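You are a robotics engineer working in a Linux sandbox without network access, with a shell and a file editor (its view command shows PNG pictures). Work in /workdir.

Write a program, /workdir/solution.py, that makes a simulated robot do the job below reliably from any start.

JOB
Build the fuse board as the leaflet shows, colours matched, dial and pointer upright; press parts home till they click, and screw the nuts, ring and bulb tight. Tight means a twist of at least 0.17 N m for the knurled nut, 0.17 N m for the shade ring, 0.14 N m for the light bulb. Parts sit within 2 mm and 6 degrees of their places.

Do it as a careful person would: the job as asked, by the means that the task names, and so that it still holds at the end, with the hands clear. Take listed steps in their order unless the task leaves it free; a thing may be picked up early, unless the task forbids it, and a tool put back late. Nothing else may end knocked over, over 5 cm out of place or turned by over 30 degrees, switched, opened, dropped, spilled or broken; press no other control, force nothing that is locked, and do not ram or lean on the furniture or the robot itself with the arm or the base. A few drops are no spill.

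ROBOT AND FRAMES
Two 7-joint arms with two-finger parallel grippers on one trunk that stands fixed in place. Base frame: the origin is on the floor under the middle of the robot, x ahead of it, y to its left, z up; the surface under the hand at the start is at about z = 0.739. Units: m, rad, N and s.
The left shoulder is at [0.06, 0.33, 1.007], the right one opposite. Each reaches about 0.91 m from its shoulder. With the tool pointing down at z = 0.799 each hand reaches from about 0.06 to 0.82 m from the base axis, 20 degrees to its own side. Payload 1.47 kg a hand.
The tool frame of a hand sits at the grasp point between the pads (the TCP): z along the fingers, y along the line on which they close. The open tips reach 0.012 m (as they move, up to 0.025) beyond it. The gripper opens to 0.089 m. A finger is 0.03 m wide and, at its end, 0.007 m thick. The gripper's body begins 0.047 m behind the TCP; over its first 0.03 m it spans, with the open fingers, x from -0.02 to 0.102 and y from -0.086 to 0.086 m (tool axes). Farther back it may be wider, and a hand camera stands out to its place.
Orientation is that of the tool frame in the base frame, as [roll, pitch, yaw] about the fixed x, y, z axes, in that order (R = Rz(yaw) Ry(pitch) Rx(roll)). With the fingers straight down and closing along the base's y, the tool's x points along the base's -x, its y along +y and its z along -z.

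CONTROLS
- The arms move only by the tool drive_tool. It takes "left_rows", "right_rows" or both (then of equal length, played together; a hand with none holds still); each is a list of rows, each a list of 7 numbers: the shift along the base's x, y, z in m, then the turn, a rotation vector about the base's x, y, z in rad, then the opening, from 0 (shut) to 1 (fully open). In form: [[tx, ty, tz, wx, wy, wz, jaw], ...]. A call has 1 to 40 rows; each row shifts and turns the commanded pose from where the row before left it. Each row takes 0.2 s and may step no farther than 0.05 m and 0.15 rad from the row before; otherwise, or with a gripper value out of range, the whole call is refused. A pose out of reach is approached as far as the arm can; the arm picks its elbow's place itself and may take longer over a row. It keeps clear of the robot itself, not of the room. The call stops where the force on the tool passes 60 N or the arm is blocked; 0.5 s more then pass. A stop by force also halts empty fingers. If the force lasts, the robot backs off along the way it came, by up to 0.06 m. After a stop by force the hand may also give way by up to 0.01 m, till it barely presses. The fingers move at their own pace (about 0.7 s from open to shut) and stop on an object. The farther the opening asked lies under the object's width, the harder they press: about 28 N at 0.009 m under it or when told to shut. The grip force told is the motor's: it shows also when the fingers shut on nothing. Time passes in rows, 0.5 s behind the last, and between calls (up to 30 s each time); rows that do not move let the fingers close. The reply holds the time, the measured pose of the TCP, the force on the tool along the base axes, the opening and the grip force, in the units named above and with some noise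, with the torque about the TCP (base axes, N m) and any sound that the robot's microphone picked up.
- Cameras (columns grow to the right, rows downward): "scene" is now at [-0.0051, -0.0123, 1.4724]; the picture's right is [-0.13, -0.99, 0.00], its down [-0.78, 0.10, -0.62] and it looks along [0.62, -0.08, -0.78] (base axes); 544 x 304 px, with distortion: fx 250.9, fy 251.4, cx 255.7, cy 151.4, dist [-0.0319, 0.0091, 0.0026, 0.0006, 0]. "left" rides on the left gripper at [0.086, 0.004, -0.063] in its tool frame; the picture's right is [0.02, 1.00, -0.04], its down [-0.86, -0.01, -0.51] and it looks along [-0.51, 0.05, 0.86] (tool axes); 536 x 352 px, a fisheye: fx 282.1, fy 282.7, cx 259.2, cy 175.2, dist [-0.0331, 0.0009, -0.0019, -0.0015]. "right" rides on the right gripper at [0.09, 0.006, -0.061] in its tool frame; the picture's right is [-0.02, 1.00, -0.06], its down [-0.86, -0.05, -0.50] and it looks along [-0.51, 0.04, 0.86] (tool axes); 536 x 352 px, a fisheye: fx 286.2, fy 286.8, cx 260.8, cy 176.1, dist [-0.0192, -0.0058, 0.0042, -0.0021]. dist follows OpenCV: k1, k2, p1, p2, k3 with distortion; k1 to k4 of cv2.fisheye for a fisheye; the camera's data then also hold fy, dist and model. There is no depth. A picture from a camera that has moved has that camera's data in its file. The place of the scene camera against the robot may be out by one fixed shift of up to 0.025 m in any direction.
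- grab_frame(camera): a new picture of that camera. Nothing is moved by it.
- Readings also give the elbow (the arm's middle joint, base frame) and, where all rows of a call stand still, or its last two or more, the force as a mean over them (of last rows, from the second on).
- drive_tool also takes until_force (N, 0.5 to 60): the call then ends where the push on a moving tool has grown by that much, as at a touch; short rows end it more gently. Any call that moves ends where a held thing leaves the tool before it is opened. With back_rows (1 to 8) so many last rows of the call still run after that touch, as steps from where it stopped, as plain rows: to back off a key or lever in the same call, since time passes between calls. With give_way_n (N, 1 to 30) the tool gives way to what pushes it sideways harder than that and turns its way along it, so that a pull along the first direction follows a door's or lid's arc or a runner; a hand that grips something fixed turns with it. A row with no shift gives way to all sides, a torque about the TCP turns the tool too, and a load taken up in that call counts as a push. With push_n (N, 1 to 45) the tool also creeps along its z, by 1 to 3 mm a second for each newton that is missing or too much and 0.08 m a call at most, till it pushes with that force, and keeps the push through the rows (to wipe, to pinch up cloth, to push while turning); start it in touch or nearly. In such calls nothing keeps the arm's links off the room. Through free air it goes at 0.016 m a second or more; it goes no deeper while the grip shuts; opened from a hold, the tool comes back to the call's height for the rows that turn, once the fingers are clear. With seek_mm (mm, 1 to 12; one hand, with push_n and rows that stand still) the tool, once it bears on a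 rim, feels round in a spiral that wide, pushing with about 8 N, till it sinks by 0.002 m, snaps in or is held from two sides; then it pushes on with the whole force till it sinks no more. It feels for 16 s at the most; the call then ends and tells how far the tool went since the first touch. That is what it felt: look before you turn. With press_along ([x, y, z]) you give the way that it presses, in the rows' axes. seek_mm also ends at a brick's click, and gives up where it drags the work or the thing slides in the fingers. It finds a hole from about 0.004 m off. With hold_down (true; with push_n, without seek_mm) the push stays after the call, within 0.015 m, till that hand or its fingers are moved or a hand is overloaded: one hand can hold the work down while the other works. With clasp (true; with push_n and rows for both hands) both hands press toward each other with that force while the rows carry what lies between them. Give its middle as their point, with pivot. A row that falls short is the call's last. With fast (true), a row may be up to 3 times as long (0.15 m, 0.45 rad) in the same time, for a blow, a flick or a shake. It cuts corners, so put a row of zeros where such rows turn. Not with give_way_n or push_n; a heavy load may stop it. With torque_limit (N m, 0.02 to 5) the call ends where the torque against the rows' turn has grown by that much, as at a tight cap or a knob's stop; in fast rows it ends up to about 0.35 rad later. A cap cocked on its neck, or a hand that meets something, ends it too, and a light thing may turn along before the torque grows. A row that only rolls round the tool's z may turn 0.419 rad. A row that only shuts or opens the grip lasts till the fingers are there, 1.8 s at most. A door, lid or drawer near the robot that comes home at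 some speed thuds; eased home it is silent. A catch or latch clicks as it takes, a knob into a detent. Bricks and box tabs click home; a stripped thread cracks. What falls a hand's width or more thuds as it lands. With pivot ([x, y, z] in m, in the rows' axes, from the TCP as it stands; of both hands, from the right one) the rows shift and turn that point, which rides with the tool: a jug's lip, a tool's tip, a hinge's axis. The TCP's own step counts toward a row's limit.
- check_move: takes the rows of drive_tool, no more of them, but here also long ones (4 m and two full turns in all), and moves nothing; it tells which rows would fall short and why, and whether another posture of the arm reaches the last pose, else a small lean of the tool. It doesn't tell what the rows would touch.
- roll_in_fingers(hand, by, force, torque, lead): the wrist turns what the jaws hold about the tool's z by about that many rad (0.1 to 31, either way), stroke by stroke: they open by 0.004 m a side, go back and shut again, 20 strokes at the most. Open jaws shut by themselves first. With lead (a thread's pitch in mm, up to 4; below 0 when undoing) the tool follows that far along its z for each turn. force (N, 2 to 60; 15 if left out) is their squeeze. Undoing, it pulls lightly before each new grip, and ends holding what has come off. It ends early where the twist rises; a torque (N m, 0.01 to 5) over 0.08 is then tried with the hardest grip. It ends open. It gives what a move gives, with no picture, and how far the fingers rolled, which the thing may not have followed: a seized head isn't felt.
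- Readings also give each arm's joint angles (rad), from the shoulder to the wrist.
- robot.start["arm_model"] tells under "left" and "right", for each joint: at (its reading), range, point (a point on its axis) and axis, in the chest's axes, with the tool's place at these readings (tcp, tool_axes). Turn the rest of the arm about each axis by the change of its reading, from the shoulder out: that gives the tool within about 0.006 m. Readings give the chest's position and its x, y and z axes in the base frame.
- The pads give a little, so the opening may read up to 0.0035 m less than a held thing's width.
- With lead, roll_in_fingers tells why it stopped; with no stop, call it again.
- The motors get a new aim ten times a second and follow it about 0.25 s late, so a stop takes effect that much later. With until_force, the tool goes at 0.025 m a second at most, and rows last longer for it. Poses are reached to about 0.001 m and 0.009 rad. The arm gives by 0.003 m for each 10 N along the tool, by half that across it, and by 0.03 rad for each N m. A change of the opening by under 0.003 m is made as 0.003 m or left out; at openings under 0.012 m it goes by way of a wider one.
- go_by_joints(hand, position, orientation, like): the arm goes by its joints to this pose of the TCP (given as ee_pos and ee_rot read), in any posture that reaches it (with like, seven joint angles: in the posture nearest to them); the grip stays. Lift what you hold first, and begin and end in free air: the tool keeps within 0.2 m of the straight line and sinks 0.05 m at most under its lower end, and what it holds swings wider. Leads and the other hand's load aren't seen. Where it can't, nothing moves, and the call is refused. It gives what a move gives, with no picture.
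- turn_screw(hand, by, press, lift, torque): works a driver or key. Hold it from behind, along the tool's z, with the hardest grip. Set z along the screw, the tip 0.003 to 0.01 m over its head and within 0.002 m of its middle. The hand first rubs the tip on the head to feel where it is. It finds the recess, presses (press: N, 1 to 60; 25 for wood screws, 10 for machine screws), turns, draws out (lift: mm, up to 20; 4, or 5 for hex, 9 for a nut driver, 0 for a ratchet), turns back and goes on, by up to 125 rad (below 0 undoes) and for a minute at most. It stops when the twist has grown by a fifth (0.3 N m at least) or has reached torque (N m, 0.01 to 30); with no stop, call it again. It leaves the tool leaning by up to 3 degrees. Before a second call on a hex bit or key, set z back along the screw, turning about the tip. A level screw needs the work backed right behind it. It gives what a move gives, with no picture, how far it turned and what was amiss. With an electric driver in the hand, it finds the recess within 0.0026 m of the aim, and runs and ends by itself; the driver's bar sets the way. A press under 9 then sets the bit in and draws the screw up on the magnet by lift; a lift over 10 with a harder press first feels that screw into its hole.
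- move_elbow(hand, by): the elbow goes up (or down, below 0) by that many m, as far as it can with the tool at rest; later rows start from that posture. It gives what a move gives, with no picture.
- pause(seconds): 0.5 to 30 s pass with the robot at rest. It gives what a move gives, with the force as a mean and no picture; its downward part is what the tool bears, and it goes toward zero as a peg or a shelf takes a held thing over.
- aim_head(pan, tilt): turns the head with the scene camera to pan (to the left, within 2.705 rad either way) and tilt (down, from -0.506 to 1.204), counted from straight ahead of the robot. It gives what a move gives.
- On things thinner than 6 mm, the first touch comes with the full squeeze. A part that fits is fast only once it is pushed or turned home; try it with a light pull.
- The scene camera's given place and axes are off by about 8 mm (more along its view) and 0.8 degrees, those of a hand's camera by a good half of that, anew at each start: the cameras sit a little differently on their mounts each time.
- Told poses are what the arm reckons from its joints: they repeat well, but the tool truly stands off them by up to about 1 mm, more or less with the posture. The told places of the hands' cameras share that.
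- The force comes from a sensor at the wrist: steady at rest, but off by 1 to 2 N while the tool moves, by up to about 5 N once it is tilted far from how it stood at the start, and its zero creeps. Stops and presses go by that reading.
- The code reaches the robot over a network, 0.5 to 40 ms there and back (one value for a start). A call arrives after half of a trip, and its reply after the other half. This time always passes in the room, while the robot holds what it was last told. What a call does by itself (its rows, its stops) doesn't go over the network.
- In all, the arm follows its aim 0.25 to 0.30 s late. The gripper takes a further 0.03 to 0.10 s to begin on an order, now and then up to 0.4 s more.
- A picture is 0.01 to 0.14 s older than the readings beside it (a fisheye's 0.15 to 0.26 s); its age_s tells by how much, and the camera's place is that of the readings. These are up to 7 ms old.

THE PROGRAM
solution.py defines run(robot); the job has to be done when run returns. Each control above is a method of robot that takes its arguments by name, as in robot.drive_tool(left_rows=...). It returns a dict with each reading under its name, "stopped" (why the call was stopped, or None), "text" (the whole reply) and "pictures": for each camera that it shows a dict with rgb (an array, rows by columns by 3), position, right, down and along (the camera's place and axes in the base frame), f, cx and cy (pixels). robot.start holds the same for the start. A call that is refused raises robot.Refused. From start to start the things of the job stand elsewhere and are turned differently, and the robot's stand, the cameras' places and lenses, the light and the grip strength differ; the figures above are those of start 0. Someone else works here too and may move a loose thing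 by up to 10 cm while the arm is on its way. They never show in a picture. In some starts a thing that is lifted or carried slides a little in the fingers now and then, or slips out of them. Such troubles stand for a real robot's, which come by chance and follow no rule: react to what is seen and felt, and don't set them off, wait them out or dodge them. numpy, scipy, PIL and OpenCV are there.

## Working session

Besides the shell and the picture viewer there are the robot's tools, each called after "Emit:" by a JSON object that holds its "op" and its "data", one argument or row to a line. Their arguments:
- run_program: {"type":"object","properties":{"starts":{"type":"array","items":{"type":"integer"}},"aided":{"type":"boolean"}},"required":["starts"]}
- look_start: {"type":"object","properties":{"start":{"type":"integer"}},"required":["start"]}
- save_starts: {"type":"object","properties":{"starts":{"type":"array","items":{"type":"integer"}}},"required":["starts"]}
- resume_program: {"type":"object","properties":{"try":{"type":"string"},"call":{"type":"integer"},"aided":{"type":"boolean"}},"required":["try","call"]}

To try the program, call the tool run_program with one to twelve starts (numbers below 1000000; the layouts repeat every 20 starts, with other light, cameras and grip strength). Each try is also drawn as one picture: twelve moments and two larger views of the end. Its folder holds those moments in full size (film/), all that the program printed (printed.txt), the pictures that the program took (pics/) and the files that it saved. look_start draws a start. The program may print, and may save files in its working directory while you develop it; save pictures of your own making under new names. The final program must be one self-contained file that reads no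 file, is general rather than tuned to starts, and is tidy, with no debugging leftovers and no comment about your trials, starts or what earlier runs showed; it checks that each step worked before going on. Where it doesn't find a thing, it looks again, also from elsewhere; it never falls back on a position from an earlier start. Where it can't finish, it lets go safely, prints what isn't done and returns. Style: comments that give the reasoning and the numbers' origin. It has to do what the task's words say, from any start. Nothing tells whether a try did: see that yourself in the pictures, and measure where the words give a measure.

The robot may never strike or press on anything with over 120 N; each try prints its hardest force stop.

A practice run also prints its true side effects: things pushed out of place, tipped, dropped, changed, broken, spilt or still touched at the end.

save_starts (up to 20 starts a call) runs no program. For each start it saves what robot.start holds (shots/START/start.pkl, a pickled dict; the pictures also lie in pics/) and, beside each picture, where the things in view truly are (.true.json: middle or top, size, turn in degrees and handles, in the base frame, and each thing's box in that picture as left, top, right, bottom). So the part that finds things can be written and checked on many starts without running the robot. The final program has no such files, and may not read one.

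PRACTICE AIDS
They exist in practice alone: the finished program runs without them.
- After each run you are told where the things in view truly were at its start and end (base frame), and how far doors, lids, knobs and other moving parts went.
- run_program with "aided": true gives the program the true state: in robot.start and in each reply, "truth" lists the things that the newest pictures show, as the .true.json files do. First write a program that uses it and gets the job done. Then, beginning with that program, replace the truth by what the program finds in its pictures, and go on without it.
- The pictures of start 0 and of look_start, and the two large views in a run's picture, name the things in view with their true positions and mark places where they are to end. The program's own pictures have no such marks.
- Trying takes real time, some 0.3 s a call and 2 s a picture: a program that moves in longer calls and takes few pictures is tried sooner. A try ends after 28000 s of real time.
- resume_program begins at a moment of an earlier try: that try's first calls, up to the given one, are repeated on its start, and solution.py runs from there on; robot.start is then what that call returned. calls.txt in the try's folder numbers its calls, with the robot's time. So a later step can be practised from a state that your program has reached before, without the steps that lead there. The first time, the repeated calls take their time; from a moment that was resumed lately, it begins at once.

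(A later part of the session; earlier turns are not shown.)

```bash
cd /workdir && cat src/i_plan.py src/j_scene.py
```

```text
# ---------------------------------------------------------------------------------------------
# The leaflet's steps, and how to bring a part to its seat.

# In the drawings' millimetres. places: on the panel. home: height of the part's underside over the
# panel. entry: how far above home it meets the rim or the pegs. floor: how far above its underside
# the fingers must keep. top: its height. rim: how far from its middle a hollow part has its wall.
# A screwed part has a pitch, and the twist (N m) that the job asks. Ring and bulb are let go some
# way above home: met by a stiff hand, their thread jerks the holder out of its clips.
Step = collections.namedtuple('Step', 'name places home entry floor top rim clicks pitch twist let_go',
                              defaults=(0, True, 0, 0, 0))
STEPS = (Step(BUSH, BUSHES_AT, -11.5, 11.5, 11.5, 21.4),
         Step(LAMP, [(x, LAMP_Y) for x in WAYS], -21, 21, 21, 38.8),
         Step(KNOB, [KNOB_AT], 0, 11.5, 0, 22),
         Step(METER, [METER_AT], -20, 20, 20, 33.2),
         Step(BASE, [(x, FUSE_Y) for x in WAYS], 0, 10, 0, 28.2, rim=13),
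         Step(CARRIER, [(x, FUSE_Y) for x in WAYS], 12.2, 16, 16, 40),
         Step(BLOCK, [NEUTRAL_AT], 0, 29, 0, 18, clicks=False),
         Step(LINK, [NEUTRAL_AT], 18, 11, 0, 11.8, clicks=False),
         Step(NUT, STUDS_AT, 20.6, 8.4, 9, 17.7, clicks=False, pitch=1.75, twist=0.17),
         Step(HOLDER, [HOLDER_AT], -9, 9, 9, 47, rim=14.5),
         Step(RING, [HOLDER_AT], 9, 29, 1, 17.3, rim=19, clicks=False, pitch=3, twist=0.17, let_go=12),
         Step(BULB, [HOLDER_AT], 19, 19, 19, 71.6, clicks=False, pitch=3.6, twist=0.14, let_go=12))

RISE = 0.08                 # the tool comes down from, and leaves to, this height
SPINS = hinge(2, np.arange(24) * 15 * DEG)

# The arm takes the part at the tool pose pick, with this opening, and lets it go at drop. held is
# the part's pose in the tool's frame; final tells whether it goes to its seat.
Move = collections.namedtuple('Move', 'cost arm pick drop held width opening final')
NO_MOVE = Move(np.inf, *[None] * 7)


class Part:
    def __init__(self, kind, tints, T):
        self.kind, self.tints = kind, tints
        self.rest_at(T)

    def rest_at(self, T, ground=None):
        """With a ground, the part sits in a seat without being fast; else it lies on a flat."""
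        self.pose, self.seated = T, ground is not None
        self.ground = ground if self.seated else apply(T, self.kind.shape.outer)[:, 2].min()

    @property
    def spot(self):
        return np.r_[apply(self.pose, self.kind.shape.middle)[:2], self.ground]


class Stage:
    """Poses of a part that differ only in place and heading, and what each costs from there on.

    The fingers keep above ground, and open by slack. The tool leans by max_lean at most, at
    lean_cost for each rad^2, and by max_roll sideways. A part that is brought here may be let go
    from as high as fall. The camera had best be near the focus.
    """

    def __init__(self, poses, ground, costs=0.0, max_lean=62 * DEG, lean_cost=0.8, max_roll=15 * DEG,
                 slack=SLACK, fall=0.0, focus=None):
        self.poses, self.ground, self.costs = poses, ground, costs + np.zeros(len(poses))
        self.max_lean, self.lean_cost, self.max_roll = max_lean, lean_cost, max_roll
        self.slack, self.fall, self.focus = slack, fall, focus


class Planner:
    """Works back from the seat: upright on the bench, before that on its side, before that as it lies.

    A part is set down on the way if it has to be turned up, handed to the other arm or held anew.
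    Costs count in such extra moves; jitter blurs them, so that a retry goes another way.
    """

    def __init__(self, arms, bench, kind, jitter=0.0):
        self.arms, self.bench, self.kind = arms, bench, kind
        self.twins = SPINS if kind.symmetry == ROUND or kind.name == METER else SPINS[::24 // kind.symmetry]
        self.whim = jitter * np.random.default_rng(int(100 * jitter)).normal(size=(3, 4)) * (0.2, 0.2, 0.2, 1)

    def grips(self, pinch, start, end):
        """For each lean, the best grip that suits both stages, its cost, and the fall that it needs."""
        good, costs = np.ones(len(pinch.tools), bool), pinch.costs
        points = np.vstack([finger_points(pinch.width + SLACK), BODY_POINTS])
        margins = np.where(np.arange(-len(points), 0) < -len(BODY_POINTS), 1.8 * MM, 14 * MM)
        for stage, allowed in ((start, 0), (end, end.fall)):
            up, falls = stage.poses[0][2] @ pinch.tools, np.zeros(len(good))
            lean = np.arccos(-up[:, 2].clip(-1, 1))
            good &= (lean < stage.max_lean) & (np.abs(up[:, 1]) < np.sin(stage.max_roll))
            falls[good] = (stage.ground + margins - up[good, :3] @ points.T - up[good, 3:]).max(1).clip(0)
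            good &= falls <= allowed
            costs = costs + stage.lean_cost * lean ** 2 + 2 * np.abs(up[:, 1]) + 200 * falls
        order = np.flatnonzero(good)[np.argsort(costs[good])]
        chosen = order[np.unique(pinch.leans[order], return_index=True)[1]]
        return pinch.tools[chosen], costs[chosen], falls[chosen]

    def efforts(self, arm, stage, grips, width, falls=0.0):
        """What it costs the arm to have each grip (rows) on each of the stage's poses (columns)."""
        tools = stage.poses @ grips[:, None]
        tools[..., 2, 3] += np.reshape(falls, (-1, 1))
        tools = tools.reshape(-1, 4, 4)
        costs, opening = np.tile(stage.costs, len(grips)), min(FULL_GAP, width + stage.slack)
        flange = tools[:, :3, 3] - WRIST_TO_TCP[2] * tools[:, :3, 2]
        free = np.isfinite(costs) & (np.linalg.norm(flange - SHOULDER[arm.side], axis=1) < 0.725)
        free[free] = self.bench.hand_room(tools[free], opening) > 0.5 * MM
        tools, costs[~free] = tools[free], np.inf
        joints = arm.postures(tools, RISE)
        # Better a roomy place, a bent elbow, a wrist bent forwards, and a short way.
        costs[free] += (0.25 * (self.bench.hand_room(tools, opening, 1) < 0)
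                        + 2 * (1.1 - joints[:, 3]).clip(0) ** 2 + (np.abs(joints[:, 6]) - 2.5).clip(0)
                        + 0.5 * (0.6 - joints[:, 5]).clip(0, 0.6) + 0.7 * (joints[:, 5] < 0)
                        + 0.04 * np.abs(joints - arm.joints).max(1) + np.abs((tools[:, :3] * self.whim).sum((1, 2))))
        if stage.focus is not None:
            costs[free] += 1.5 * np.linalg.norm(((tools @ arm.camera)[:, :3, 3] - stage.focus)[:, :2], axis=1)
        return np.nan_to_num(costs, nan=np.inf, posinf=np.inf).reshape(len(grips), -1)

    def moves(self, start, end, paired=False):
        """The cheapest move from each of one stage's poses to the next stage; if paired, to the same number."""
        best = [NO_MOVE] * len(start.poses)
        for pinch in self.kind.pinches:
            grips, costs, falls = self.grips(pinch, start, end)
            for arm in self.arms if len(grips) and pinch.width < FULL_GAP - 4 * MM else ():
                taking = self.efforts(arm, start, grips, pinch.width) + costs[:, None]
                usable = np.flatnonzero(np.isfinite(taking).any(1))
                usable = usable[np.argsort(taking[usable].min(1))[:16]]
                if not len(usable):
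                    continue
                leaving = self.efforts(arm, end, grips[usable], pinch.width, falls[usable])
                ends = np.arange(len(start.poses))[None] % len(end.poses) if paired else leaving.argmin(1)[:, None]
                totals = taking[usable] + np.take_along_axis(leaving, ends, 1)
                for i, k in enumerate(totals.argmin(0)):
                    if totals[k, i] < best[i].cost:
                        grip, goal = grips[usable[k]], end.poses[np.broadcast_to(ends, totals.shape)[k, i]]
                        best[i] = Move(totals[k, i], arm, start.poses[i] @ grip, raised(goal @ grip, falls[usable[k]]),
                                       inverse(grip), pinch.width, min(FULL_GAP, pinch.width + start.slack),
                                       end.focus is not None)
        return best

    def on_bench(self, rest, **limits):
        spots = np.array([pose(at) for at in self.bench.free_spots(self.kind.shape.radius)])
        spins = SPINS if self.kind.name == METER else SPINS[::2]
        return Stage((spots[:, None] @ spins @ rest).reshape(-1, 4, 4), self.bench.top, **limits)

    def take(self, part, end, best=NO_MOVE):
        """The cheapest move of the part to a stage, if it beats the best so far."""
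        poses = pose(part.spot) @ SPINS @ pose(-part.spot) @ part.pose
        period = 24 // len(self.twins) if abs(part.pose[2, 2]) > 0.98 else 24
        askew = np.abs((np.arange(24) + period // 2) % period - period // 2) * 15
        square = np.where(askew == 0, 0, np.inf)
        starts = [Stage(poses, part.ground, square), Stage(poses, part.ground, square + 0.7, slack=SLACK / 2)]
        if end.focus is None and not part.seated:
            # Wide open fingers can also take a part askew: it turns as they close. That extends the reach.
            starts.append(Stage(poses, part.ground, np.where(askew <= 45, 1 + askew / 30, np.inf), slack=0.055))
        for start in starts:
            if best.cost > start.costs.min() + end.costs.min():
                best = min(best, *self.moves(start, end, self.dial_matters(end)), key=lambda move: move.cost)
        return best

    def dial_matters(self, end):
        """The voltmeter can be taken from any side, but has to arrive with its dial upright."""
        return self.kind.name == METER and end.focus is not None

    def in_seat(self, seat, board):
        # Nuts are turned as they are held. The bulb can't stand on the bench, so it is set into
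        # the holder with the tool leaning.
        leaning = {BULB: (85 * DEG, 0.3), NUT: (3 * DEG, 0)}.get(self.kind.name, (35 * DEG, 4))
        home = board @ seat.pose
        return Stage(home @ self.twins, home[2, 3] + seat.floor, 0, *leaning, slack=SLACK / 2, focus=board[:3, 3])

    def suits(self, stage):
        return any(move.arm for move in self.moves(stage, stage))

    def next_move(self, part, stage):
        kind, upright = self.kind, part.pose[2, 2] > 0.98
        best = self.take(part, stage) if not part.seated and (upright or kind.name == BULB) else NO_MOVE
        rests = kind.rests[1:2] if kind.name == BULB else kind.rests[:1] if upright else kind.rests[:2]
        if not upright and all(part.pose[2, :3] @ rest[2, :3] < 0.99 for rest in rests):
            rests = rests + [kind.resting(part.pose)]
        for rest in rests:
            if best.cost < stage.costs.min() + (1.5 if upright else 2.2):
                break
            later, stage = stage, self.on_bench(rest, fall=0.007)
            stage.costs = 1 + np.array([move.cost for move in self.moves(stage, later, self.dial_matters(later))])
            best = self.take(part, stage, best)
        if not (best.arm or upright):
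            return self.topple(part)
        if best.arm and kind.name == METER and upright:
            return best._replace(held=inverse(best.pick) @ part.pose)
        return best

    def topple(self, part):
        """What can't be turned up neatly is tilted that way as far as the hand can, and let go low."""
        axis = unit(cross(part.pose[:3, 2] + 0.05 * part.pose[:3, 0], Z))
        if self.kind.symmetry == HALF_TURN:
            axis = part.pose[:3, 1] * np.copysign(1, axis @ part.pose[:3, 1])
        for angle in (100, 80, 55):
            rest = self.kind.resting(turn(axis * angle * DEG) @ part.pose)
            if (move := self.take(part, self.on_bench(rest, max_roll=58 * DEG, fall=0.025))).arm:
                break
        return move


# ---------------------------------------------------------------------------------------------
# What lies where.

def footprint(shape, T):
    return cv2.convexHull((apply(T, shape.outer)[:, :2] / MM).astype('f4'))


def overlap(a, b):
    return cv2.intersectConvexConvex(a, b)[0] / min(cv2.contourArea(a), cv2.contourArea(b))


class Seat:
    def __init__(self, step, place, scale):
        self.step, self.colour = step, None
        self.entry, self.floor, self.top, self.rim, self.let_go = (
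            length * scale * MM for length in (step.entry, step.floor, step.top, step.rim, step.let_go))
        self.pose = pose(np.array([*place, PANEL_TOP + step.home]) * scale * MM)


class Scene:
    """The board with what is built on it, its open seats, and the loose parts."""

    def __init__(self, robot):
        self.bench = Bench()
        self.finder = Finder(self.bench)
        self.arms = left, right = [Arm(robot, side, self.bench) for side in SHOULDER]
        left.other, right.other = right, left
        self.parts, self.seats, self.done, self.doubts = [], [], [], []
        self.built, self.board_lost = None, False

    def clicks(self):
        return sum(arm.clicks for arm in self.arms)

    def things(self, but=None):
        board = [(self.built, self.board)] if self.built else []
        return board + [(part.kind.shape, part.pose) for part in self.parts if part is not but]

    def furnish(self, taken=None):
        self.bench.furnish(self.things(taken), [(taken.kind.shape, taken.pose)] if taken else [])

    def chart(self, views):
        self.bench.clear[:] = TALLEST
        for view in views:
            self.bench.carve(view)
        if not self.seats:
            self.bench.find_wall()
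        self.furnish()

    def survey(self, jitter=0.0):
        """Pictures of the whole bench, each arm taking its own half."""
        views = []
        for arm, ys in zip(self.arms, ((0.5, 0.29, 0.08), (-0.47, -0.27, -0.07))):
            arm.other.park()
            for x, y in [(0.4, y) for y in ys] + [(0.72, y) for y in ys[::-1]]:
                point = np.r_[(x, y) + jitter * CHANCE.uniform(-0.2, 0.2, 2), self.bench.top]
                if point @ self.bench.wall[0] < self.bench.wall[1] - 0.03:
                    with contextlib.suppress(Trouble):
                        views.append(arm.look_at(point, 0.32, jitter))
                        self.bench.carve(views[-1])
                        self.bench.find_wall()
                        self.furnish()
        arm.park()
        return views

    def explore(self, start):
        bench, views = self.bench, [arm.view(start) for arm in self.arms]
        bench.learn_wood(views)
        self.chart(views)
        for jitter in (0, 0.3, 0.5):
            views += self.survey(jitter)
            errors = {side: rough_camera_error([v for v in views if v.side == side]) for side in SHOULDER}
            for view in views:
                view.correct(errors[view.side])
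            with contextlib.suppress(Trouble):
                self.board, self.scale = calibrate(*self.finder.find_board(views), views, errors)
                shape = draw_board().scaled(self.scale)
                say('board', self.board[:3, 3], self.scale, [round(v.agreement(shape, self.board), 2) for v in views])  # DEV
                if max(view.agreement(shape, self.board) for view in views) > 0.5:
                    break
        else:
            raise Trouble('the board was not found')
        self.built, self.home, bench.top = shape, self.board, self.board[2, 3]
        for arm in self.arms:
            arm.camera_error = errors[arm.side]
        bench.learn_wood(views)
        self.chart(views)
        self.finder.learn_panel(self.built, self.board, views)
        self.kinds = make_kinds(self.scale)
        self.seats = [Seat(step, place, self.scale) for step in STEPS for place in step.places]
        colours = self.finder.patch_colours(self.board, self.scale, views)
        for name in (LAMP, BASE, CARRIER):
            for seat, colour in zip(self.open_seats(name), colours):
                seat.colour = colour
        say('colours', colours)  # DEV
        self.take_stock(views)

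    def review(self, name):
        """Forgets where the loose things were and surveys the bench anew, above all for this kind."""
        views = self.survey(0.3)
        self.find_board_again(views)
        self.parts = [part for part in self.parts if part.seated]
        self.chart(views)
        self.take_stock(views, name)

    def open_seats(self, name):
        return [seat for seat in self.seats if seat.step.name == name]

    def loose(self, name):
        return [part for part in self.parts if part.kind.name == name]

    def beyond_board(self, points):
        """How far outside the board's outline the points lie."""
        local = np.abs(apply(inverse(self.board), points)[..., :2])
        return (local - np.multiply(BOARD_SIZE, self.scale * MM / 2)).max(-1)

    def take_stock(self, views, name=None, near=None):
        """Searches the pictures for the parts that are missing.

        With a name, only for that kind: it may have fallen, so also tipped over and on the board.
        """
        bench = self.bench
        missing = {kind: len(self.open_seats(kind.name)) + (kind.name == STAND) - len(self.loose(kind.name))
                   for kind in self.kinds.values()}
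        wanted = [(kind, rest) for kind in missing if missing[kind] > 0
                  for rest in (range(len(kind.rests)) if kind.name == name else [kind.lies])]
        spots = bench.grid(16)[cv2.blur((bench.maps[0] == 0).astype('f4'), (41, 41))[::16, ::16] > 0.05]
        spots = spots[self.beyond_board(spots) > -0.02]
        if name:
            panel = bench.grid(16, PANEL_TOP * self.scale * MM)
            spots = np.vstack([spots, panel[self.beyond_board(panel) < 0.02]])
        spots = spots[np.min([np.linalg.norm((spots - at)[:, :2], axis=1) for at in SHOULDER.values()], 0) < 0.93]
        if near is not None:
            spots = spots[np.linalg.norm((spots - near)[:, :2], axis=1) < 0.25]
        fitted = [footprint(self.kinds[seat.step.name].shape, self.board @ seat.pose) for seat in self.done]
        found = [(merit, Part(kind, tints, T))
                 for merit, kind, tints, T in self.finder.search(wanted, spots, views, self.things())
                 if all(overlap(footprint(kind.shape, T), outline) < 0.5 for outline in fitted)]
        for seat in self.open_seats(name):
            found += self.look_in(seat, views)
        found = [(merit * self.trust(part), part) for merit, part in found]
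        for merit, part in sorted(found, key=lambda f: -f[0]):
            on_panel = part.ground > bench.top + 0.01
            if on_panel == (self.beyond_board(part.spot) < 0) and missing[part.kind] > 0 and merit > 0.3:
                outline = footprint(part.kind.shape, part.pose)
                if all(overlap(outline, footprint(*thing)) < 0.15 for thing in self.things()[int(on_panel):]):
                    missing[part.kind] -= 1
                    self.parts.append(part)
                    say('found', part.kind.name, part.spot, '%.2f tilt %.0f' % (merit, angle_between(part.pose[:3, 2], Z) / DEG))  # DEV
        self.furnish()

    def trust(self, part):
        """A sighting counts less among the other job's things at the far right, and where it has misled before."""
        doubts = sum(kind is part.kind and np.linalg.norm(spot - part.spot) < 0.02 for kind, spot in self.doubts)
        return 0.8 ** (doubts + 2 * (part.spot[1] < -0.68))

    def look_in(self, seat, views):
        """Sightings (merit, part) of a part that has dropped into this seat."""
        kind, home, found = self.kinds[seat.step.name], self.board @ seat.pose, []
        views = self.finder.best_views(home[:3, 3] + 0.04 * Z, views, (), 2)
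        for share in (0.1, 0.4, 0.7) if views else ():
            T = raised(home, share * seat.entry)
            part = Part(kind, self.finder.tints(self.finder.tones_of(kind.shape, T, views, TINT)), T)
            part.rest_at(fit(kind.shape, T, views, FREE[2:3], others=self.things()), home[2, 3] + seat.floor)
            found.append((self.finder.merit(kind.shape, part.pose, views, self.things()) - 0.1, part))
        return found

    def overlook(self, point, span, jitter=0.0):
        """A picture of a point by the nearer arm, or else by the other."""
        for arm in sorted(self.arms, key=lambda arm: np.linalg.norm(SHOULDER[arm.side] - point)):
            with contextlib.suppress(Trouble):
                arm.other.park()
                view = arm.look_at(point, span, jitter)
                self.bench.carve(view)
                return view
        raise Trouble('no view of that place')

    def look_for(self, part, near):
        """Looks for a part that is gone: from two sides where it was last, then over the whole bench."""
        self.forget(part)
        name, near = part.kind.name, np.r_[near[:2], self.bench.top]
        known, views = len(self.loose(name)), []
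        with contextlib.suppress(Trouble):
            views += [self.overlook(near, 0.26, 0.05)]
            if self.beyond_board(near) < 0:
                self.follow_board(views[0])
            views += [self.overlook(near, 0.26, 1.0)]
        self.take_stock(views, name, near)
        if len(self.loose(name)) == known:
            self.review(name)

    def confirm(self, part, view):
        """Takes a part's pose from a close look; tells whether it is there at all."""
        kind, others = part.kind, self.things(part)
        self.bench.carve(view)
        best = expected = self.finder.examine(kind, part.pose, [view], others)
        terms, rivals = self.finder.terms, []  # DEV
        if not part.seated:
            rivals = self.finder.search([(kind, rest) for rest in range(len(kind.rests))], [part.spot], [view], others)
            # It takes more to show that the part lies on another face than that it has shifted.
            best = max([expected, *rivals],
                       key=lambda s: s[0] + 0.04 * (s is expected) + 0.05 * (s[3][2, :3] @ part.pose[2, :3] > 0.9))
        merit, _, tints, T = best
        say('confirm', kind.name, '%.2f' % expected[0], terms.round(2), 'rivals', [('%.2f' % r[0], int(angle_between(r[3][:3, 2], Z) / DEG)) for r in rivals[:3]], 'moved', ((T - part.pose)[:2, 3] / MM).round(1), check(view, kind, T))  # DEV
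        if merit > 0.33:
            part.tints, part.pose = tints, T
        return merit > 0.33

    def tick_off(self, part, seat):
        self.built.join(part.kind.shape, seat.pose)
        self.seats.remove(seat)
        self.done.append(seat)
        self.forget(part)

    def forget(self, part):
        self.parts.remove(part)
        self.furnish()

    def follow_board(self, view, in_hand=(), pivot=None):
        """Takes the board's pose from a close look; tells whether it is about where it was.

        A part that feels for its seat may shove it by some millimetres; a tight thread turns it about the pivot.
        """
        others, best, agreement = [*in_hand, *self.things()[1:]], self.board, 0
        turns = [] if pivot is None else [pose(pivot) @ turn(-a * DEG * Z) @ pose(-pivot) for a in range(2, 16, 2)]
        for guess in [np.eye(4), *turns, *map(pose, 0.007 * circle(6))]:
            T = fit(self.built, guess @ self.board, [view], FLAT, (9, 6, 4, 3, 2, 2), others)
            if (a := view.agreement(self.built, T, others)) > agreement:
                best, agreement = T, a
            if agreement > 0.68:
                break
        say('board moved', ((best - self.board)[:2, 3] / MM).round(1), (turn_of(best @ inverse(self.board))[2] / DEG).round(2), 'agree %.2f' % agreement)  # DEV
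        if agreement > 0.48:
            self.bench.vacate(self.things()[:1])
            self.board = best
        return agreement > 0.48

    def find_board_again(self, views=None):
        views = views or [self.overlook(self.board[:3, 3], 0.38, jitter) for jitter in (0.0, 0.5)]
        rough = self.finder.find_board(views)[0]
        rough = max((rough, rough @ turn(np.pi * Z)), key=lambda T: T[:3, 0] @ self.board[:3, 0])
        self.bench.vacate(self.things()[:1])
        fits = [fit(self.built, T, views, FLAT, (12, 12, 9, 9, 6, 6, 4, 3, 2)) for T in (self.board, rough)]
        self.board = max(fits, key=lambda T: sum(view.agreement(self.built, T) for view in views))
        self.board_lost = False
        say('board found again', self.board[:2, 3])  # DEV
        self.furnish()
```

```bash
cd /workdir && cat src/g_kinds.py src/e_bench.py; cat dev/dev_log.py
```

```text
# ---------------------------------------------------------------------------------------------
# The kinds of parts: how each can lie, how it looks then, and how it can be held.

ROUND, HALF_TURN, ONE_WAY = 0, 2, 1      # symmetry about the upright axis
PIXEL = 1.5 * MM                         # of a template
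BUSH, LAMP, KNOB, METER = 'cable bush', 'pilot lamp', 'selector knob', 'voltmeter'
BASE, CARRIER, BLOCK, LINK = 'fuse base', 'fuse carrier', 'neutral block', 'brass link'
NUT, HOLDER, RING, BULB, STAND = 'knurled nut', 'lamp holder', 'shade ring', 'light bulb', 'bulb stand'
STUDS = 'studs'


class Pinch:
    """All ways for the pads to close on a part along one axis, as tool poses in the part's frame."""

    def __init__(self, shape, axis, width, middle):
        cloud = np.vstack([shape.edges[:, :3], shape.skin[:, :3]])
        across = (cloud - middle) @ axis
        wider = cloud[np.abs(across) > width / 2 + 0.5 * MM]
        faces = [cloud[np.abs(across - side * width / 2) < 0.16 * MM] for side in (-1, 1)]
        x, tip = np.mgrid[-10:10.1:2.5, -12:16.1:1].reshape(2, -1, 1) * MM
        down = X if axis[2] else -Z
        tools, costs, leans = [], [], []
        for number, (y, lean) in enumerate(itertools.product((axis, -axis), np.arange(0, 360, 7.5) * DEG)):
            frame = pose(middle, np.c_[cross(y, down), y, down]) @ turn(lean * Y)
            # How far the points reach in from the edges of a pad, which is 30 mm wide.
            foul, *holds = (np.minimum(15 * MM - np.abs(p[:, 0] - x), tip - p[:, 2]).max(1, initial=-1) / MM
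                            for p in (apply(inverse(frame), points) for points in (wider, *faces)))
            hold = np.minimum(*holds)
            good = (hold > 3.5) & (foul < -1.2)
            shifts = np.tile(np.eye(4), (good.sum(), 1, 1))
            shifts[:, 0, 3:], shifts[:, 2, 3:] = x[good], tip[good] - fingertip(width)
            tools.append(frame @ shifts)
            costs.append(0.02 * (10 - hold[good]).clip(0) ** 2 + (12 * abs(x) + 6 * abs(tip - 4 * MM))[good, 0])
            leans.append(np.full(good.sum(), number))
        self.tools, self.costs, self.leans = map(np.concatenate, (tools, costs, leans))
        self.width = width


class Kind:
    def __init__(self, name, drawing, scale, symmetry, pinches, tips, lies=0):
        """pinches: (axis, width, middle) of the places where the part can be held.

        tips: (axis, degrees) by which it can lie tipped over; lies: how it usually does.
        """
        self.name, self.shape, self.symmetry, self.lies = name, drawing.scaled(scale), symmetry, lies
        self.rests = [self.resting(turn(axis * angle * DEG)) for axis, angle in ((Z, 0), *tips)]
        self.pinches = [Pinch(self.shape, axis, width * scale * MM, middle * scale * MM)
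                        for axis, width, middle in pinches]
        self.templates = {}

    def resting(self, T):
        """The part, turned as in T, on the plane z = 0 with its middle over the origin."""
        T = pose(-T[:3, :3] @ self.shape.middle, T[:3, :3])
        return nudged(T, -apply(T, self.shape.outer)[:, 2].min() * Z)

    def looks(self, rest, slant):
        """Poses and templates for an eye that leans by slant towards x.

        A template lists (layer, row, column) of 40 skin, 40 edge and 16 background samples.
        """
        if (rest, slant) not in self.templates:
            axes = turn(slant * Y)[:3, :3]
            eye = 0.28 * axes[:, 2] + AIM_HEIGHT * Z

            def flat(points):
                p = (points - eye) @ axes
                return p[:, :2] * -0.28 / p[:, 2:] / PIXEL

            def evenly(weights):
                return np.searchsorted(np.cumsum(weights) / weights.sum(), np.arange(0.5, 40) / 40)

            steps = 2 * int(self.shape.radius / (2 * MM))
            yaws = np.arange(steps) * 2 * np.pi / steps
            if abs(self.rests[rest][2, 2]) > 0.99:
                yaws = yaws[:steps // self.symmetry if self.symmetry else 1]
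            poses, templates = [turn(yaw * Z) @ self.rests[rest] for yaw in yaws], []
            for T in poses:
                skin, areas, paints = self.shape.skin_seen(apply(inverse(T), eye))
                points, strokes = self.shape.edges_seen(apply(inverse(T), eye))
                edges = flat(apply(T, points))
                ways = flat(apply(T, points + strokes)) - edges
                layers = EDGE_LAYER + np.round(np.arctan2(*ways.T) * 6 / np.pi) % 6
                templates.append(np.vstack([
                    np.c_[paints, flat(apply(T, skin))][evenly(areas)],
                    np.c_[layers, edges][evenly(np.linalg.norm(ways, axis=1))],
                    np.c_[np.full(16, GROUND), around(edges, 4 * MM / PIXEL)]]))
            self.templates[rest, slant] = poses, np.round(templates).astype('i4')
        return self.templates[rest, slant]


def around(points, margin):
    """Sixteen points just outside the convex outline of these."""
    hull = cv2.convexHull((points[:, None] + margin * circle(8)[:, :2]).reshape(-1, 2).astype('f4'))[:, 0]
    hull = np.vstack([hull, hull[0]])
    along = np.r_[0, np.cumsum(np.linalg.norm(np.diff(hull, axis=0), axis=1))]
    return np.stack([np.interp(np.arange(16) / 16 * along[-1], along, c) for c in hull.T], 1)


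def make_kinds(scale):
    side, over = (Y, 90), (Y, 180)
    return {name: Kind(name, drawing, scale, *rest) for name, drawing, *rest in (
        (BUSH, draw_bush(), ROUND, [(Y, 26.6, 16 * Z), (Z, 21.4, 10.7 * Z)], [side, (Y, 70), over]),
        (LAMP, draw_lamp(), ROUND, [(Y, 29, 23 * Z), (Y, 25.9, 30 * Z), (Z, 37.6, 18.8 * Z)],
         [(Y, 79), (Y, 102), over], 1),
        (KNOB, draw_knob(), ONE_WAY, [(X, 11, 13 * Z), (Y, 34, 2 * Y + 13 * Z), (Y, 36, Y + 8 * Z), (X, 34, 2 * Z)],
         [(Y, 121), (Y, -121), (X, 96), (X, -70), over]),
        (METER, draw_meter(), ONE_WAY, [(Y, 54, 26 * Z), (Y, 45, 10 * Z)], [side, (Y, 77), over]),
        (BASE, draw_base(), HALF_TURN, [(X, 32, 19 * Z), (Y, 78, 14 * Z), (Z, 28.2, 14.1 * Z)],
         [side, over, (X, 90)]),
        (CARRIER, draw_carrier(), HALF_TURN, [(X, 18.4, 29 * Z), (Y, 63, 18.5 * Z), (Z, 39, 19.5 * Z)],
         [side, (Y, 76), (Y, 103), over], 1),
        (BLOCK, draw_block(), HALF_TURN, [(X, 26, 9 * Z), (Z, 18, 9 * Z)], [side]),
        (LINK, draw_link(), HALF_TURN, [(X, 16, 6 * Z), (Z, 11.8, 5.9 * Z)], [side, over]),
        (NUT, draw_nut(), ROUND, [(Y, 24.5, 11 * Z), (Z, 17.7, 8.85 * Z)], [side, over]),
        (HOLDER, draw_holder(), ROUND, [(Y, 32.1, 35 * Z), (Y, 54, 13 * Z)], [(Y, 110), (Y, 42), side, over]),
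        (RING, draw_ring(), ROUND, [(Y, 42.5, 8 * Z)], [side]),
        (BULB, draw_bulb(), ROUND, [(Y, 44.9, 51 * Z), (Z, 73.1, 36.55 * Z)], [(Y, 78)], 1),
        (STAND, draw_stand(), HALF_TURN, [], []),
        (STUDS, draw_studs(), HALF_TURN, [(Y, 69.7, 15 * Z)], []))}


# ---------------------------------------------------------------------------------------------
# The room that the arms have: a height map of the bench, the wall on its left, the other arm.

CELL = 2.5 * MM
MAP_CORNER, MAP_SIZE = np.array([0.1, -0.85]), (420, 680)
TALLEST = 0.30      # the leaflet

# Balls that hold the left arm's links, as (x, y, z, radius) in the frames of the elbow, the wrist
# and the tool; measured in the head's pictures. The right arm is their mirror image.
ELBOW_BALLS = np.array([(0, 0, 0, 0.065), (0, 0.08, 0, 0.065), (-0.07, 0.08, 0.02, 0.07),
                        (-0.078, 0.03, 0.11, 0.06), (-0.078, 0, 0.2, 0.05), (-0.078, -0.02, 0.28, 0.06)])
WRIST_BALLS = np.array([(0, -0.02, 0, 0.06), (0, 0.05, -0.03, 0.06), (-0.06, 0.035, -0.03, 0.06),
                        (-0.076, 0, 0.02, 0.05), (-0.076, 0, 0.07, 0.045)])
HAND_BALLS = np.array([(0, 0, -0.1, 0.075), (0.075, 0, -0.07, 0.045), (0, 0, -0.02, 0.06)])
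# In the base frame: the arms' feet, the beam that bears them, and the head's post.
TRUNK_BALLS = np.array([(0.06, y, z, 0.085) for y in (-0.33, 0.33) for z in (0.8, 0.9, 1.0)]
                       + [(0.02, y, 0.68, 0.14) for y in (-0.2, -0.1, 0, 0.1, 0.2)]
                       + [(-0.03, 0, z, 0.12) for z in (0.8, 0.9, 1.0, 1.1, 1.2, 1.3, 1.45)])


def disc(radius):
    return cv2.getStructuringElement(cv2.MORPH_ELLIPSE, (2 * radius + 1, 2 * radius + 1))


def carried(frames, points):
    """The points as each of a stack of frames carries them."""
    return points @ frames[:, :3, :3].transpose(0, 2, 1) + frames[:, None, :3, 3]


def finger_points(gap):
    # Sections of a finger: distance from its tip, thickness, half width (mm).
    sections = ((0, 7, 15), (8, 9, 15), (16, 11, 15), (27, 14, 15), (42, 22, 16), (58, 33, 18), (75, 42, 20))
    return np.array([(x * half * MM, side * (gap / 2 + y * MM), fingertip(gap) - back * MM)
                     for back, thickness, half in sections for y in (0, thickness)
                     for x in (-1, -0.5, 0, 0.5, 1) for side in (-1, 1)])


# Points 8 mm inside the gripper's body and its camera.
BODY_POINTS = np.vstack([0.051 * circle(16) + z * Z for z in (-0.085, -0.11, -0.135, -0.16)]
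                        + list(itertools.product((0.055, 0.075, 0.096), (-0.015, 0.015), (-0.055, -0.1))))


def arm_balls(side, joints):
    """Centres (for each posture) and radii of the arm's balls; the hand's three come last."""
    frames, mirror = link_frames(side, joints), (1, 1 if side == 'left' else -1, 1)
    balls = (ELBOW_BALLS, WRIST_BALLS, HAND_BALLS)
    return (np.concatenate([carried(T, b[:, :3] * mirror) for T, b in zip(frames, balls)], 1),
            np.vstack(balls)[:, 3])


class Bench:
    def __init__(self):
        self.top = 0.739        # as the task tells it, till it is measured
        self.wall = None        # normal and offset
        self.wood = {}          # the wood's tones in each camera
        self.clear = np.full(MAP_SIZE, TALLEST, 'f4')       # the least height seen through
        self.maps = None

    def places(self, cells, height=0.0):
        return np.insert(MAP_CORNER + cells * CELL, 2, self.top + height, axis=-1)

    def cells(self, points):
        return ((points[..., :2] - MAP_CORNER) / CELL).round().astype('i4').clip(0, np.subtract(MAP_SIZE, 1))

    def grid(self, stride, height=0.0):
        return self.places(np.moveaxis(np.indices(MAP_SIZE)[:, ::stride, ::stride], 0, -1), height)

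    def learn_wood(self, views):
        """Most of the bench before the robot is bare, and wood is warmer than what lies on it."""
        near = self.grid(3)
        near = near[(np.abs(near[..., :2] - (0.45, -0.05)) < (0.12, 0.4)).all(2)]
        for side in {view.side for view in views}:
            tones = np.vstack([sample(v.tones, v.project(near))[v.shows(v.project(near))]
                               for v in views if v.side == side])
            warmth = tones[:, 0] + tones[:, 1]
            wood = np.median(tones[warmth > np.median(warmth)], 0)
            for _ in range(3):
                wood = np.median(tones[np.linalg.norm((tones - wood)[:, :2], axis=1) < 0.12], 0)
            self.wood[side] = wood

    def bare(self, view):
        """The pixels that show bare wood: its hue, no edge, and part of a large patch."""
        hue = np.linalg.norm((view.tones - self.wood[view.side])[..., :2], axis=2)
        slope = np.sqrt(sum(cv2.Sobel(view.tones, -1, i, 1 - i) ** 2 for i in (0, 1)).sum(2)) / 8
        mask = ((cv2.blur(hue, (3, 3)) < 0.11) & (slope < 0.055) & (view.valid > 0)).astype('u1')
        _, labels, stats, _ = cv2.connectedComponentsWithStats(cv2.morphologyEx(mask, cv2.MORPH_OPEN, disc(2)))
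        return ((labels > 0) & (stats[labels, cv2.CC_STAT_AREA] > 400)).astype('u1')

    def carve(self, view):
        """Where bare wood shows through a place, nothing stands that high."""
        bare = self.bare(view)
        for height in (0, 0.015, 0.03, 0.045, 0.06, 0.08):
            cells = np.argwhere(self.clear > height + MM)
            cells = cells[np.abs(cells - self.cells(view.eye)).max(1) < 0.6 / CELL]
            seen = sample(bare, view.project(self.places(cells, height))) > 0
            self.clear[tuple(cells[seen].T)] = height

    def find_wall(self):
        """The wall runs along the wood's left edge, some 2 cm beyond it."""
        wood = cv2.morphologyEx((self.clear == 0).astype('u1'), cv2.MORPH_OPEN, disc(4))
        rows = np.flatnonzero(wood.any(1))[::2]
        edge = self.places(np.c_[rows, MAP_SIZE[1] - 1 - wood[rows, ::-1].argmax(1)])
        normals = circle(720)[130:231]
        offsets = normals @ edge.T
        beyond = offsets[:, None, :] - offsets[:, :, None]
        support = (np.exp(-(beyond / (5 * MM)) ** 2) - 2 * (beyond > 12 * MM)).sum(2)
        i, j = np.unravel_index(support.argmax(), support.shape)
        self.wall = normals[i], max(offsets[i, j], normals[i] @ SHOULDER['left'] + 0.1) + 0.015

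    def stamp(self, things):
        heights = np.zeros(MAP_SIZE, 'f4')
        pieces = [apply(T, corners) for shape, T in things for corners in shape.corners]
        for points in sorted(pieces, key=lambda p: p[:, 2].max()):
            outline = cv2.convexHull(self.cells(points)[:, ::-1].astype('i4'))
            cv2.fillConvexPoly(heights, outline, points[:, 2].max() - self.top)
        return heights

    def vacate(self, things):
        self.clear[cv2.dilate(self.stamp(things), disc(5)) > 0] = 0

    def furnish(self, things, taken=()):
        """Makes the height maps, widened for fingers, gripper and arm, with these (shape, pose).

        taken: things that are about to be picked up, and so are in nobody's way.
        """
        known = self.stamp(things)
        unknown = np.where(cv2.dilate(known + self.stamp(taken), disc(5)) > 0, 0, self.clear)
        # What was never seen through is taken to rise like the leaflet: by 3 in 2 from its front
        # edge, and steeply from its sides.
        seen, rows = unknown == 0, np.arange(MAP_SIZE[0], dtype='f4')[:, None]
        behind = (rows - np.maximum(np.maximum.accumulate(rows * seen), seen.argmax(0))).clip(0)
        inside = cv2.distanceTransform((~seen).astype('u1'), cv2.DIST_L2, 3)
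        ramp = (0.012 + np.minimum(1.5 * behind, 4 * inside) * CELL).astype('f4')
        fine = np.maximum(cv2.dilate(known, disc(1)), np.minimum(unknown, ramp))
        self.maps = fine, cv2.dilate(fine, disc(4)), cv2.dilate(fine, disc(4), iterations=5)

    def free_spots(self, radius):
        """Roomy places to set a part down: handy for the left arm, for the right, and for both."""
        grid = self.grid(1)
        room = cv2.distanceTransform((self.maps[0] == 0).astype('u1'), cv2.DIST_L2, 5) * CELL - radius
        awkward = [np.abs(np.linalg.norm((grid - at)[..., :2], axis=2) - 0.42) for at in SHOULDER.values()]
        walled = (grid @ self.wall[0] - self.wall[1] + 0.25).clip(0)
        worth = room.clip(None, 0.07) - (room < 0.02) - 0.2 * walled - 0.03 * np.abs(grid[..., 1])
        best = {(worth - 0.8 * a ** 2).argmax() for a in (*awkward, np.maximum(*awkward))}
        return grid.reshape(-1, 3)[sorted(best)]

    def headroom(self, points, level):
        cells = self.cells(points)
        over = points[..., 2] - self.top - self.maps[level][cells[..., 0], cells[..., 1]]
        return np.minimum(over, self.wall[1] - points @ self.wall[0])

    def hand_room(self, tools, gap, level=0):
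        """The least clearance of the gripper at each of these poses."""
        return np.minimum(self.headroom(carried(tools, finger_points(gap)), level).min(1),
                          self.headroom(carried(tools, BODY_POINTS), 1).min(1) - 11 * MM)

    def arm_room(self, arm, joints, other_joints):
        """The least clearance of the links, for each posture, to the room and the rest of the robot."""
        centres, radii = arm_balls(arm.side, joints)
        room = (self.headroom(centres[:, :-3], 2) - radii[:-3]).min(1)
        others, sizes = arm_balls(arm.other.side, other_joints)
        others, sizes = np.vstack([others[0], TRUNK_BALLS[:, :3]]), np.r_[sizes + 0.02, TRUNK_BALLS[:, 3]]
        apart = np.linalg.norm(centres[:, :, None] - others, axis=3) - radii[:, None] - sizes
        return np.minimum(room, apart.min((1, 2)))


import pickle, time, os
np.set_printoptions(precision=4, suppress=True, linewidth=200)
PLAIN = ('clock', 'left_', 'right_', 'chest', 'head pan', 'left joints', 'right joints', 'stops so far', 'stopped in row', 'hardest press')
T0 = time.time()
NPIC = [0]
def say(*a):
    print('   ', *a, flush=True)
SCENE = []
def log_call(arm, rep, control, k):
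    arm.reply = rep
    extra = [l for l in rep['text'].split('\n') if not l.startswith(PLAIN)]
    opts = {a: b for a, b in k.items() if a not in ('left_rows', 'right_rows', 'hand', 'position', 'orientation', 'like')}
    rows = k.get(arm.side + '_rows')
    if rows: opts['d'] = (np.array(rows)[:, :3].sum(0) / MM).round(1).tolist()
    if 'like' in k and np.abs(arm.joints - k['like']).max() > 0.1: opts['DQ'] = (arm.joints - k['like']).round(2).tolist()
    stop = (rep['stopped'] or '').split(';')[0].replace('the force on the tool changed by as much as was asked', 'FORCE')
    print('%6.1f' % rep['clock'], arm.side[0], control[:5], *['%s=%s' % o for o in opts.items()], (arm.tool[:3, 3] / MM).round(1).tolist(), 'F', rep[arm.side + '_ft_force'],
          'g%.1f' % (arm.gap / MM), stop, *extra, flush=True)
def log_picture(arm, reply):
    with open('log.pkl', 'ab') as f:
        pickle.dump((arm.side, reply, arm.reply, arm.camera_error), f)
    say('picture', NPIC[0], 'real %.0f cpu %.0f' % (time.time() - T0, time.process_time())); NPIC[0] += 1
    arm.truth = reply.get('truth', [])
    TRUTH[:] = arm.truth
TRUTH = []
def check(view, kind, T):
    p = apply(T, kind.shape.middle)
    c = [t for t in TRUTH if kind.name in t['name']]
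    if not c: return ''
    t = min(c, key=lambda t: np.linalg.norm(p - t['centre']))
    d = (t['centre'] - p)
    return 'TRUE-est(tool) %s tilt %s yaw %s/%.0f' % ((d @ view.tool[:3, :3] / MM).round(1), t['tilt'], t['yaw'], np.arctan2(T[1, 0], T[0, 0]) / DEG)
import zlib, glob
ONLY = ()
class Recorder:
    def __init__(s, robot): s.robot, s.start, s.Refused, s.clock, s.n = robot, robot.start, robot.Refused, robot.start['clock'], 0
    def put(s, *item):
        with open('tape.pkl', 'ab') as f: pickle.dump(item, f)
    def __getattr__(s, control):
        def call(**k):
            s.n += 1
            try: rep = getattr(s.robot, control)(**k)
            except s.Refused as e:
                s.put(control, k, str(e)); raise
            s.clock = rep.get('clock', s.clock)
            s.put(control, k, NPIC[0] if control == 'grab_frame' else {a: b for a, b in rep.items() if a not in ('pictures', 'truth')})
            return rep
        return call
ARM_KEYS = 'jaw clicks camera_error parked camera tool joints gap force torque stopped'.split()
def state_of(job):
    s, b = job.scene, job.bench
    return dict(clear=zlib.compress(b.clear.tobytes()), bench={k: getattr(b, k) for k in ('top', 'wall', 'wood')}, panel=s.finder.panel,
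                scene={k: v for k, v in vars(s).items() if k not in ('bench', 'finder', 'arms', 'parts', 'seats', 'doubts', 'built', 'kinds', 'done')},
                seats=[(t.step.name, t.pose, t.colour) for t in s.seats], doubts=[(k.name, p) for k, p in s.doubts],
                parts=[dict(vars(p), kind=p.kind.name) for p in s.parts], arms=[{k: getattr(a, k) for k in ARM_KEYS} for a in s.arms],
                job={k: v for k, v in vars(job).items() if k not in ('scene', 'bench')}, chance=CHANCE.bit_generator.state)
def job_of(d, robot, start):
    real, robot.start = robot.start, start
    s = Scene(robot); robot.start = real; b = s.bench; job = Job(s)
    b.clear = np.frombuffer(zlib.decompress(d['clear']), 'f4').reshape(MAP_SIZE).copy(); vars(b).update(d['bench']); s.finder.panel = d['panel']
    vars(s).update(d['scene']); vars(job).update(d['job']); CHANCE.bit_generator.state = d['chance']
    s.kinds, s.built = make_kinds(s.scale), draw_board().scaled(s.scale)
    for t in [Seat(step, place, s.scale) for step in STEPS for place in step.places]:
        m = [c for n, T, c in d['seats'] if n == t.step.name and np.allclose(T[:2], t.pose[:2], atol=2e-3)]
        if m: t.colour = m[0]; s.seats.append(t)
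        elif not ONLY or t.step.name in ONLY: s.built.join(s.kinds[t.step.name].shape, t.pose); s.done.append(t)
    s.doubts = [(s.kinds[n], p) for n, p in d['doubts']]
    for p in d['parts']:
        s.parts.append(Part(s.kinds[p['kind']], p['tints'], p['pose'])); vars(s.parts[-1]).update(p, kind=s.kinds[p['kind']])
    for a, v in zip(s.arms, d['arms']): vars(a).update(v)
    s.furnish()
    return job
_advance = Job.advance
def advance(job, step):
    r = job.scene.arms[0].robot
    if isinstance(r, Recorder): r.put('state', (r.n, r.clock, step.name), state_of(job))
    say('@ call', r.n)
    return _advance(job, step)
Job.advance = advance
def readlog(path):
    out = []
    with open(path, 'rb') as f:
        while True:
            try: out.append(pickle.load(f))
            except (EOFError, pickle.UnpicklingError): return out
def resumed(robot):
    for path in sorted(glob.glob('/workdir/runs/*/tape.pkl'))[::-1]:
        for item in readlog(path):
            if item[0] == 'state' and abs(item[1][1] - robot.start['clock']) < 2 and all(
                    np.allclose(a['tool'][:3, 3], robot.start[n + '_ee_pos'], atol=1e-3) for n, a in zip(SHOULDER, item[2]['arms'])):
                job = job_of(item[2], robot, pickle.load(open('/workdir/shots/0/start.pkl', 'rb'))); SCENE.append(job.scene)
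                try: job.build(); print('The fuse board is built.')
                except Trouble as e: print('Stopped:', e)
                return
    print('NO STATE')
_run = run
def run(robot):
    import traceback
    try:
        (resumed if robot.start['clock'] > 0 else _run)(Recorder(robot))
        sc = SCENE[0]; v = sc.overlook(sc.board[:3, 3], 0.25); say('FINAL picture', NPIC[0] - 1)
        for t in TRUTH:
            b = [t for t in TRUTH if t['name'] == 'fuse board'][0]
            B = pose((*b['centre'][:2], b['foot_top_z'][0])) @ turn(b['yaw'] * DEG * Z)
            say('END', t['name'], (apply(inverse(B), t['centre']) / MM / sc.scale).round(1), 'yaw', (t['yaw'] - b['yaw'] + 180) % 360 - 180, 'tilt', t['tilt'])
    except Exception: print(traceback.format_exc())
    print('\n' * 2500)
```

```bash
cd /workdir && for d in runs/02[0-9]_* runs/030_*; do awk -v d=$d '/=====/{s=$0} /heard:.*pop/{print d, s, $1, $3}' $d/printed.txt; done | awk '{print $1,$3,$4,$6}' | sort | uniq -c | head -50; grep -n "gauge\|insert left.*of [89]\.\|worked from [5-9]\.\|knurled nut:" runs/030_start22/printed.txt | sed -n 1,60p
```

```text
      1 runs/020_start13 0.8,  
      1 runs/021_start13 862.2]  
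      1 runs/022_start13 0.0,  
      1 runs/023_start13 1.0,  
      1 runs/025_start13 1.05,  
      1 runs/030_start22 fuse carrier drive
      1 runs/030_start22 light bulb go_by
      1 runs/030_start23 light bulb drive
      1 runs/030_start30 light bulb drive
      1 runs/030_start31 light bulb drive
642:    worked from 8.3 to 1.6
1365:knurled nut: it was not where it had been; trying again
1381:knurled nut: it was not where it had been; trying again
1397:knurled nut: it was not where it had been; trying again
1419:knurled nut: it was not where it had been; trying again
1493:    gauge 0.6
1525:    worked from 7.2 to 6.7
1526:    insert left 6.7 of 8.4
1615:    gauge -0.0
1647:    worked from 8.4 to 8.0
1648:    insert left 8.0 of 8.4
1658:knurled nut: it did not go in; trying again
1685:    gauge 0.8
1715:    worked from 7.5 to 7.3
1716:    insert left 7.3 of 8.4
1726:knurled nut: it did not go in; trying again
1753:    gauge 1.0
1784:    worked from 7.5 to 7.3
1785:    insert left 7.3 of 8.4
1795:knurled nut: it did not go in; trying again
1822:    gauge 0.3
1852:    worked from 8.7 to 8.5
1853:    insert left 8.5 of 8.4
1863:knurled nut: it did not go in; trying again
1912:knurled nut: it is nowhere to be seen; trying again
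1991:knurled nut: it slipped out of the fingers; trying again
2022:knurled nut: the board has been moved; trying again
2058:    gauge 1.6
2069:    worked from 7.0 to 7.0
2070:    insert left 7.0 of 8.4
2192:    worked from 6.1 to 1.1
2193:    insert left 1.1 of 9.0
```

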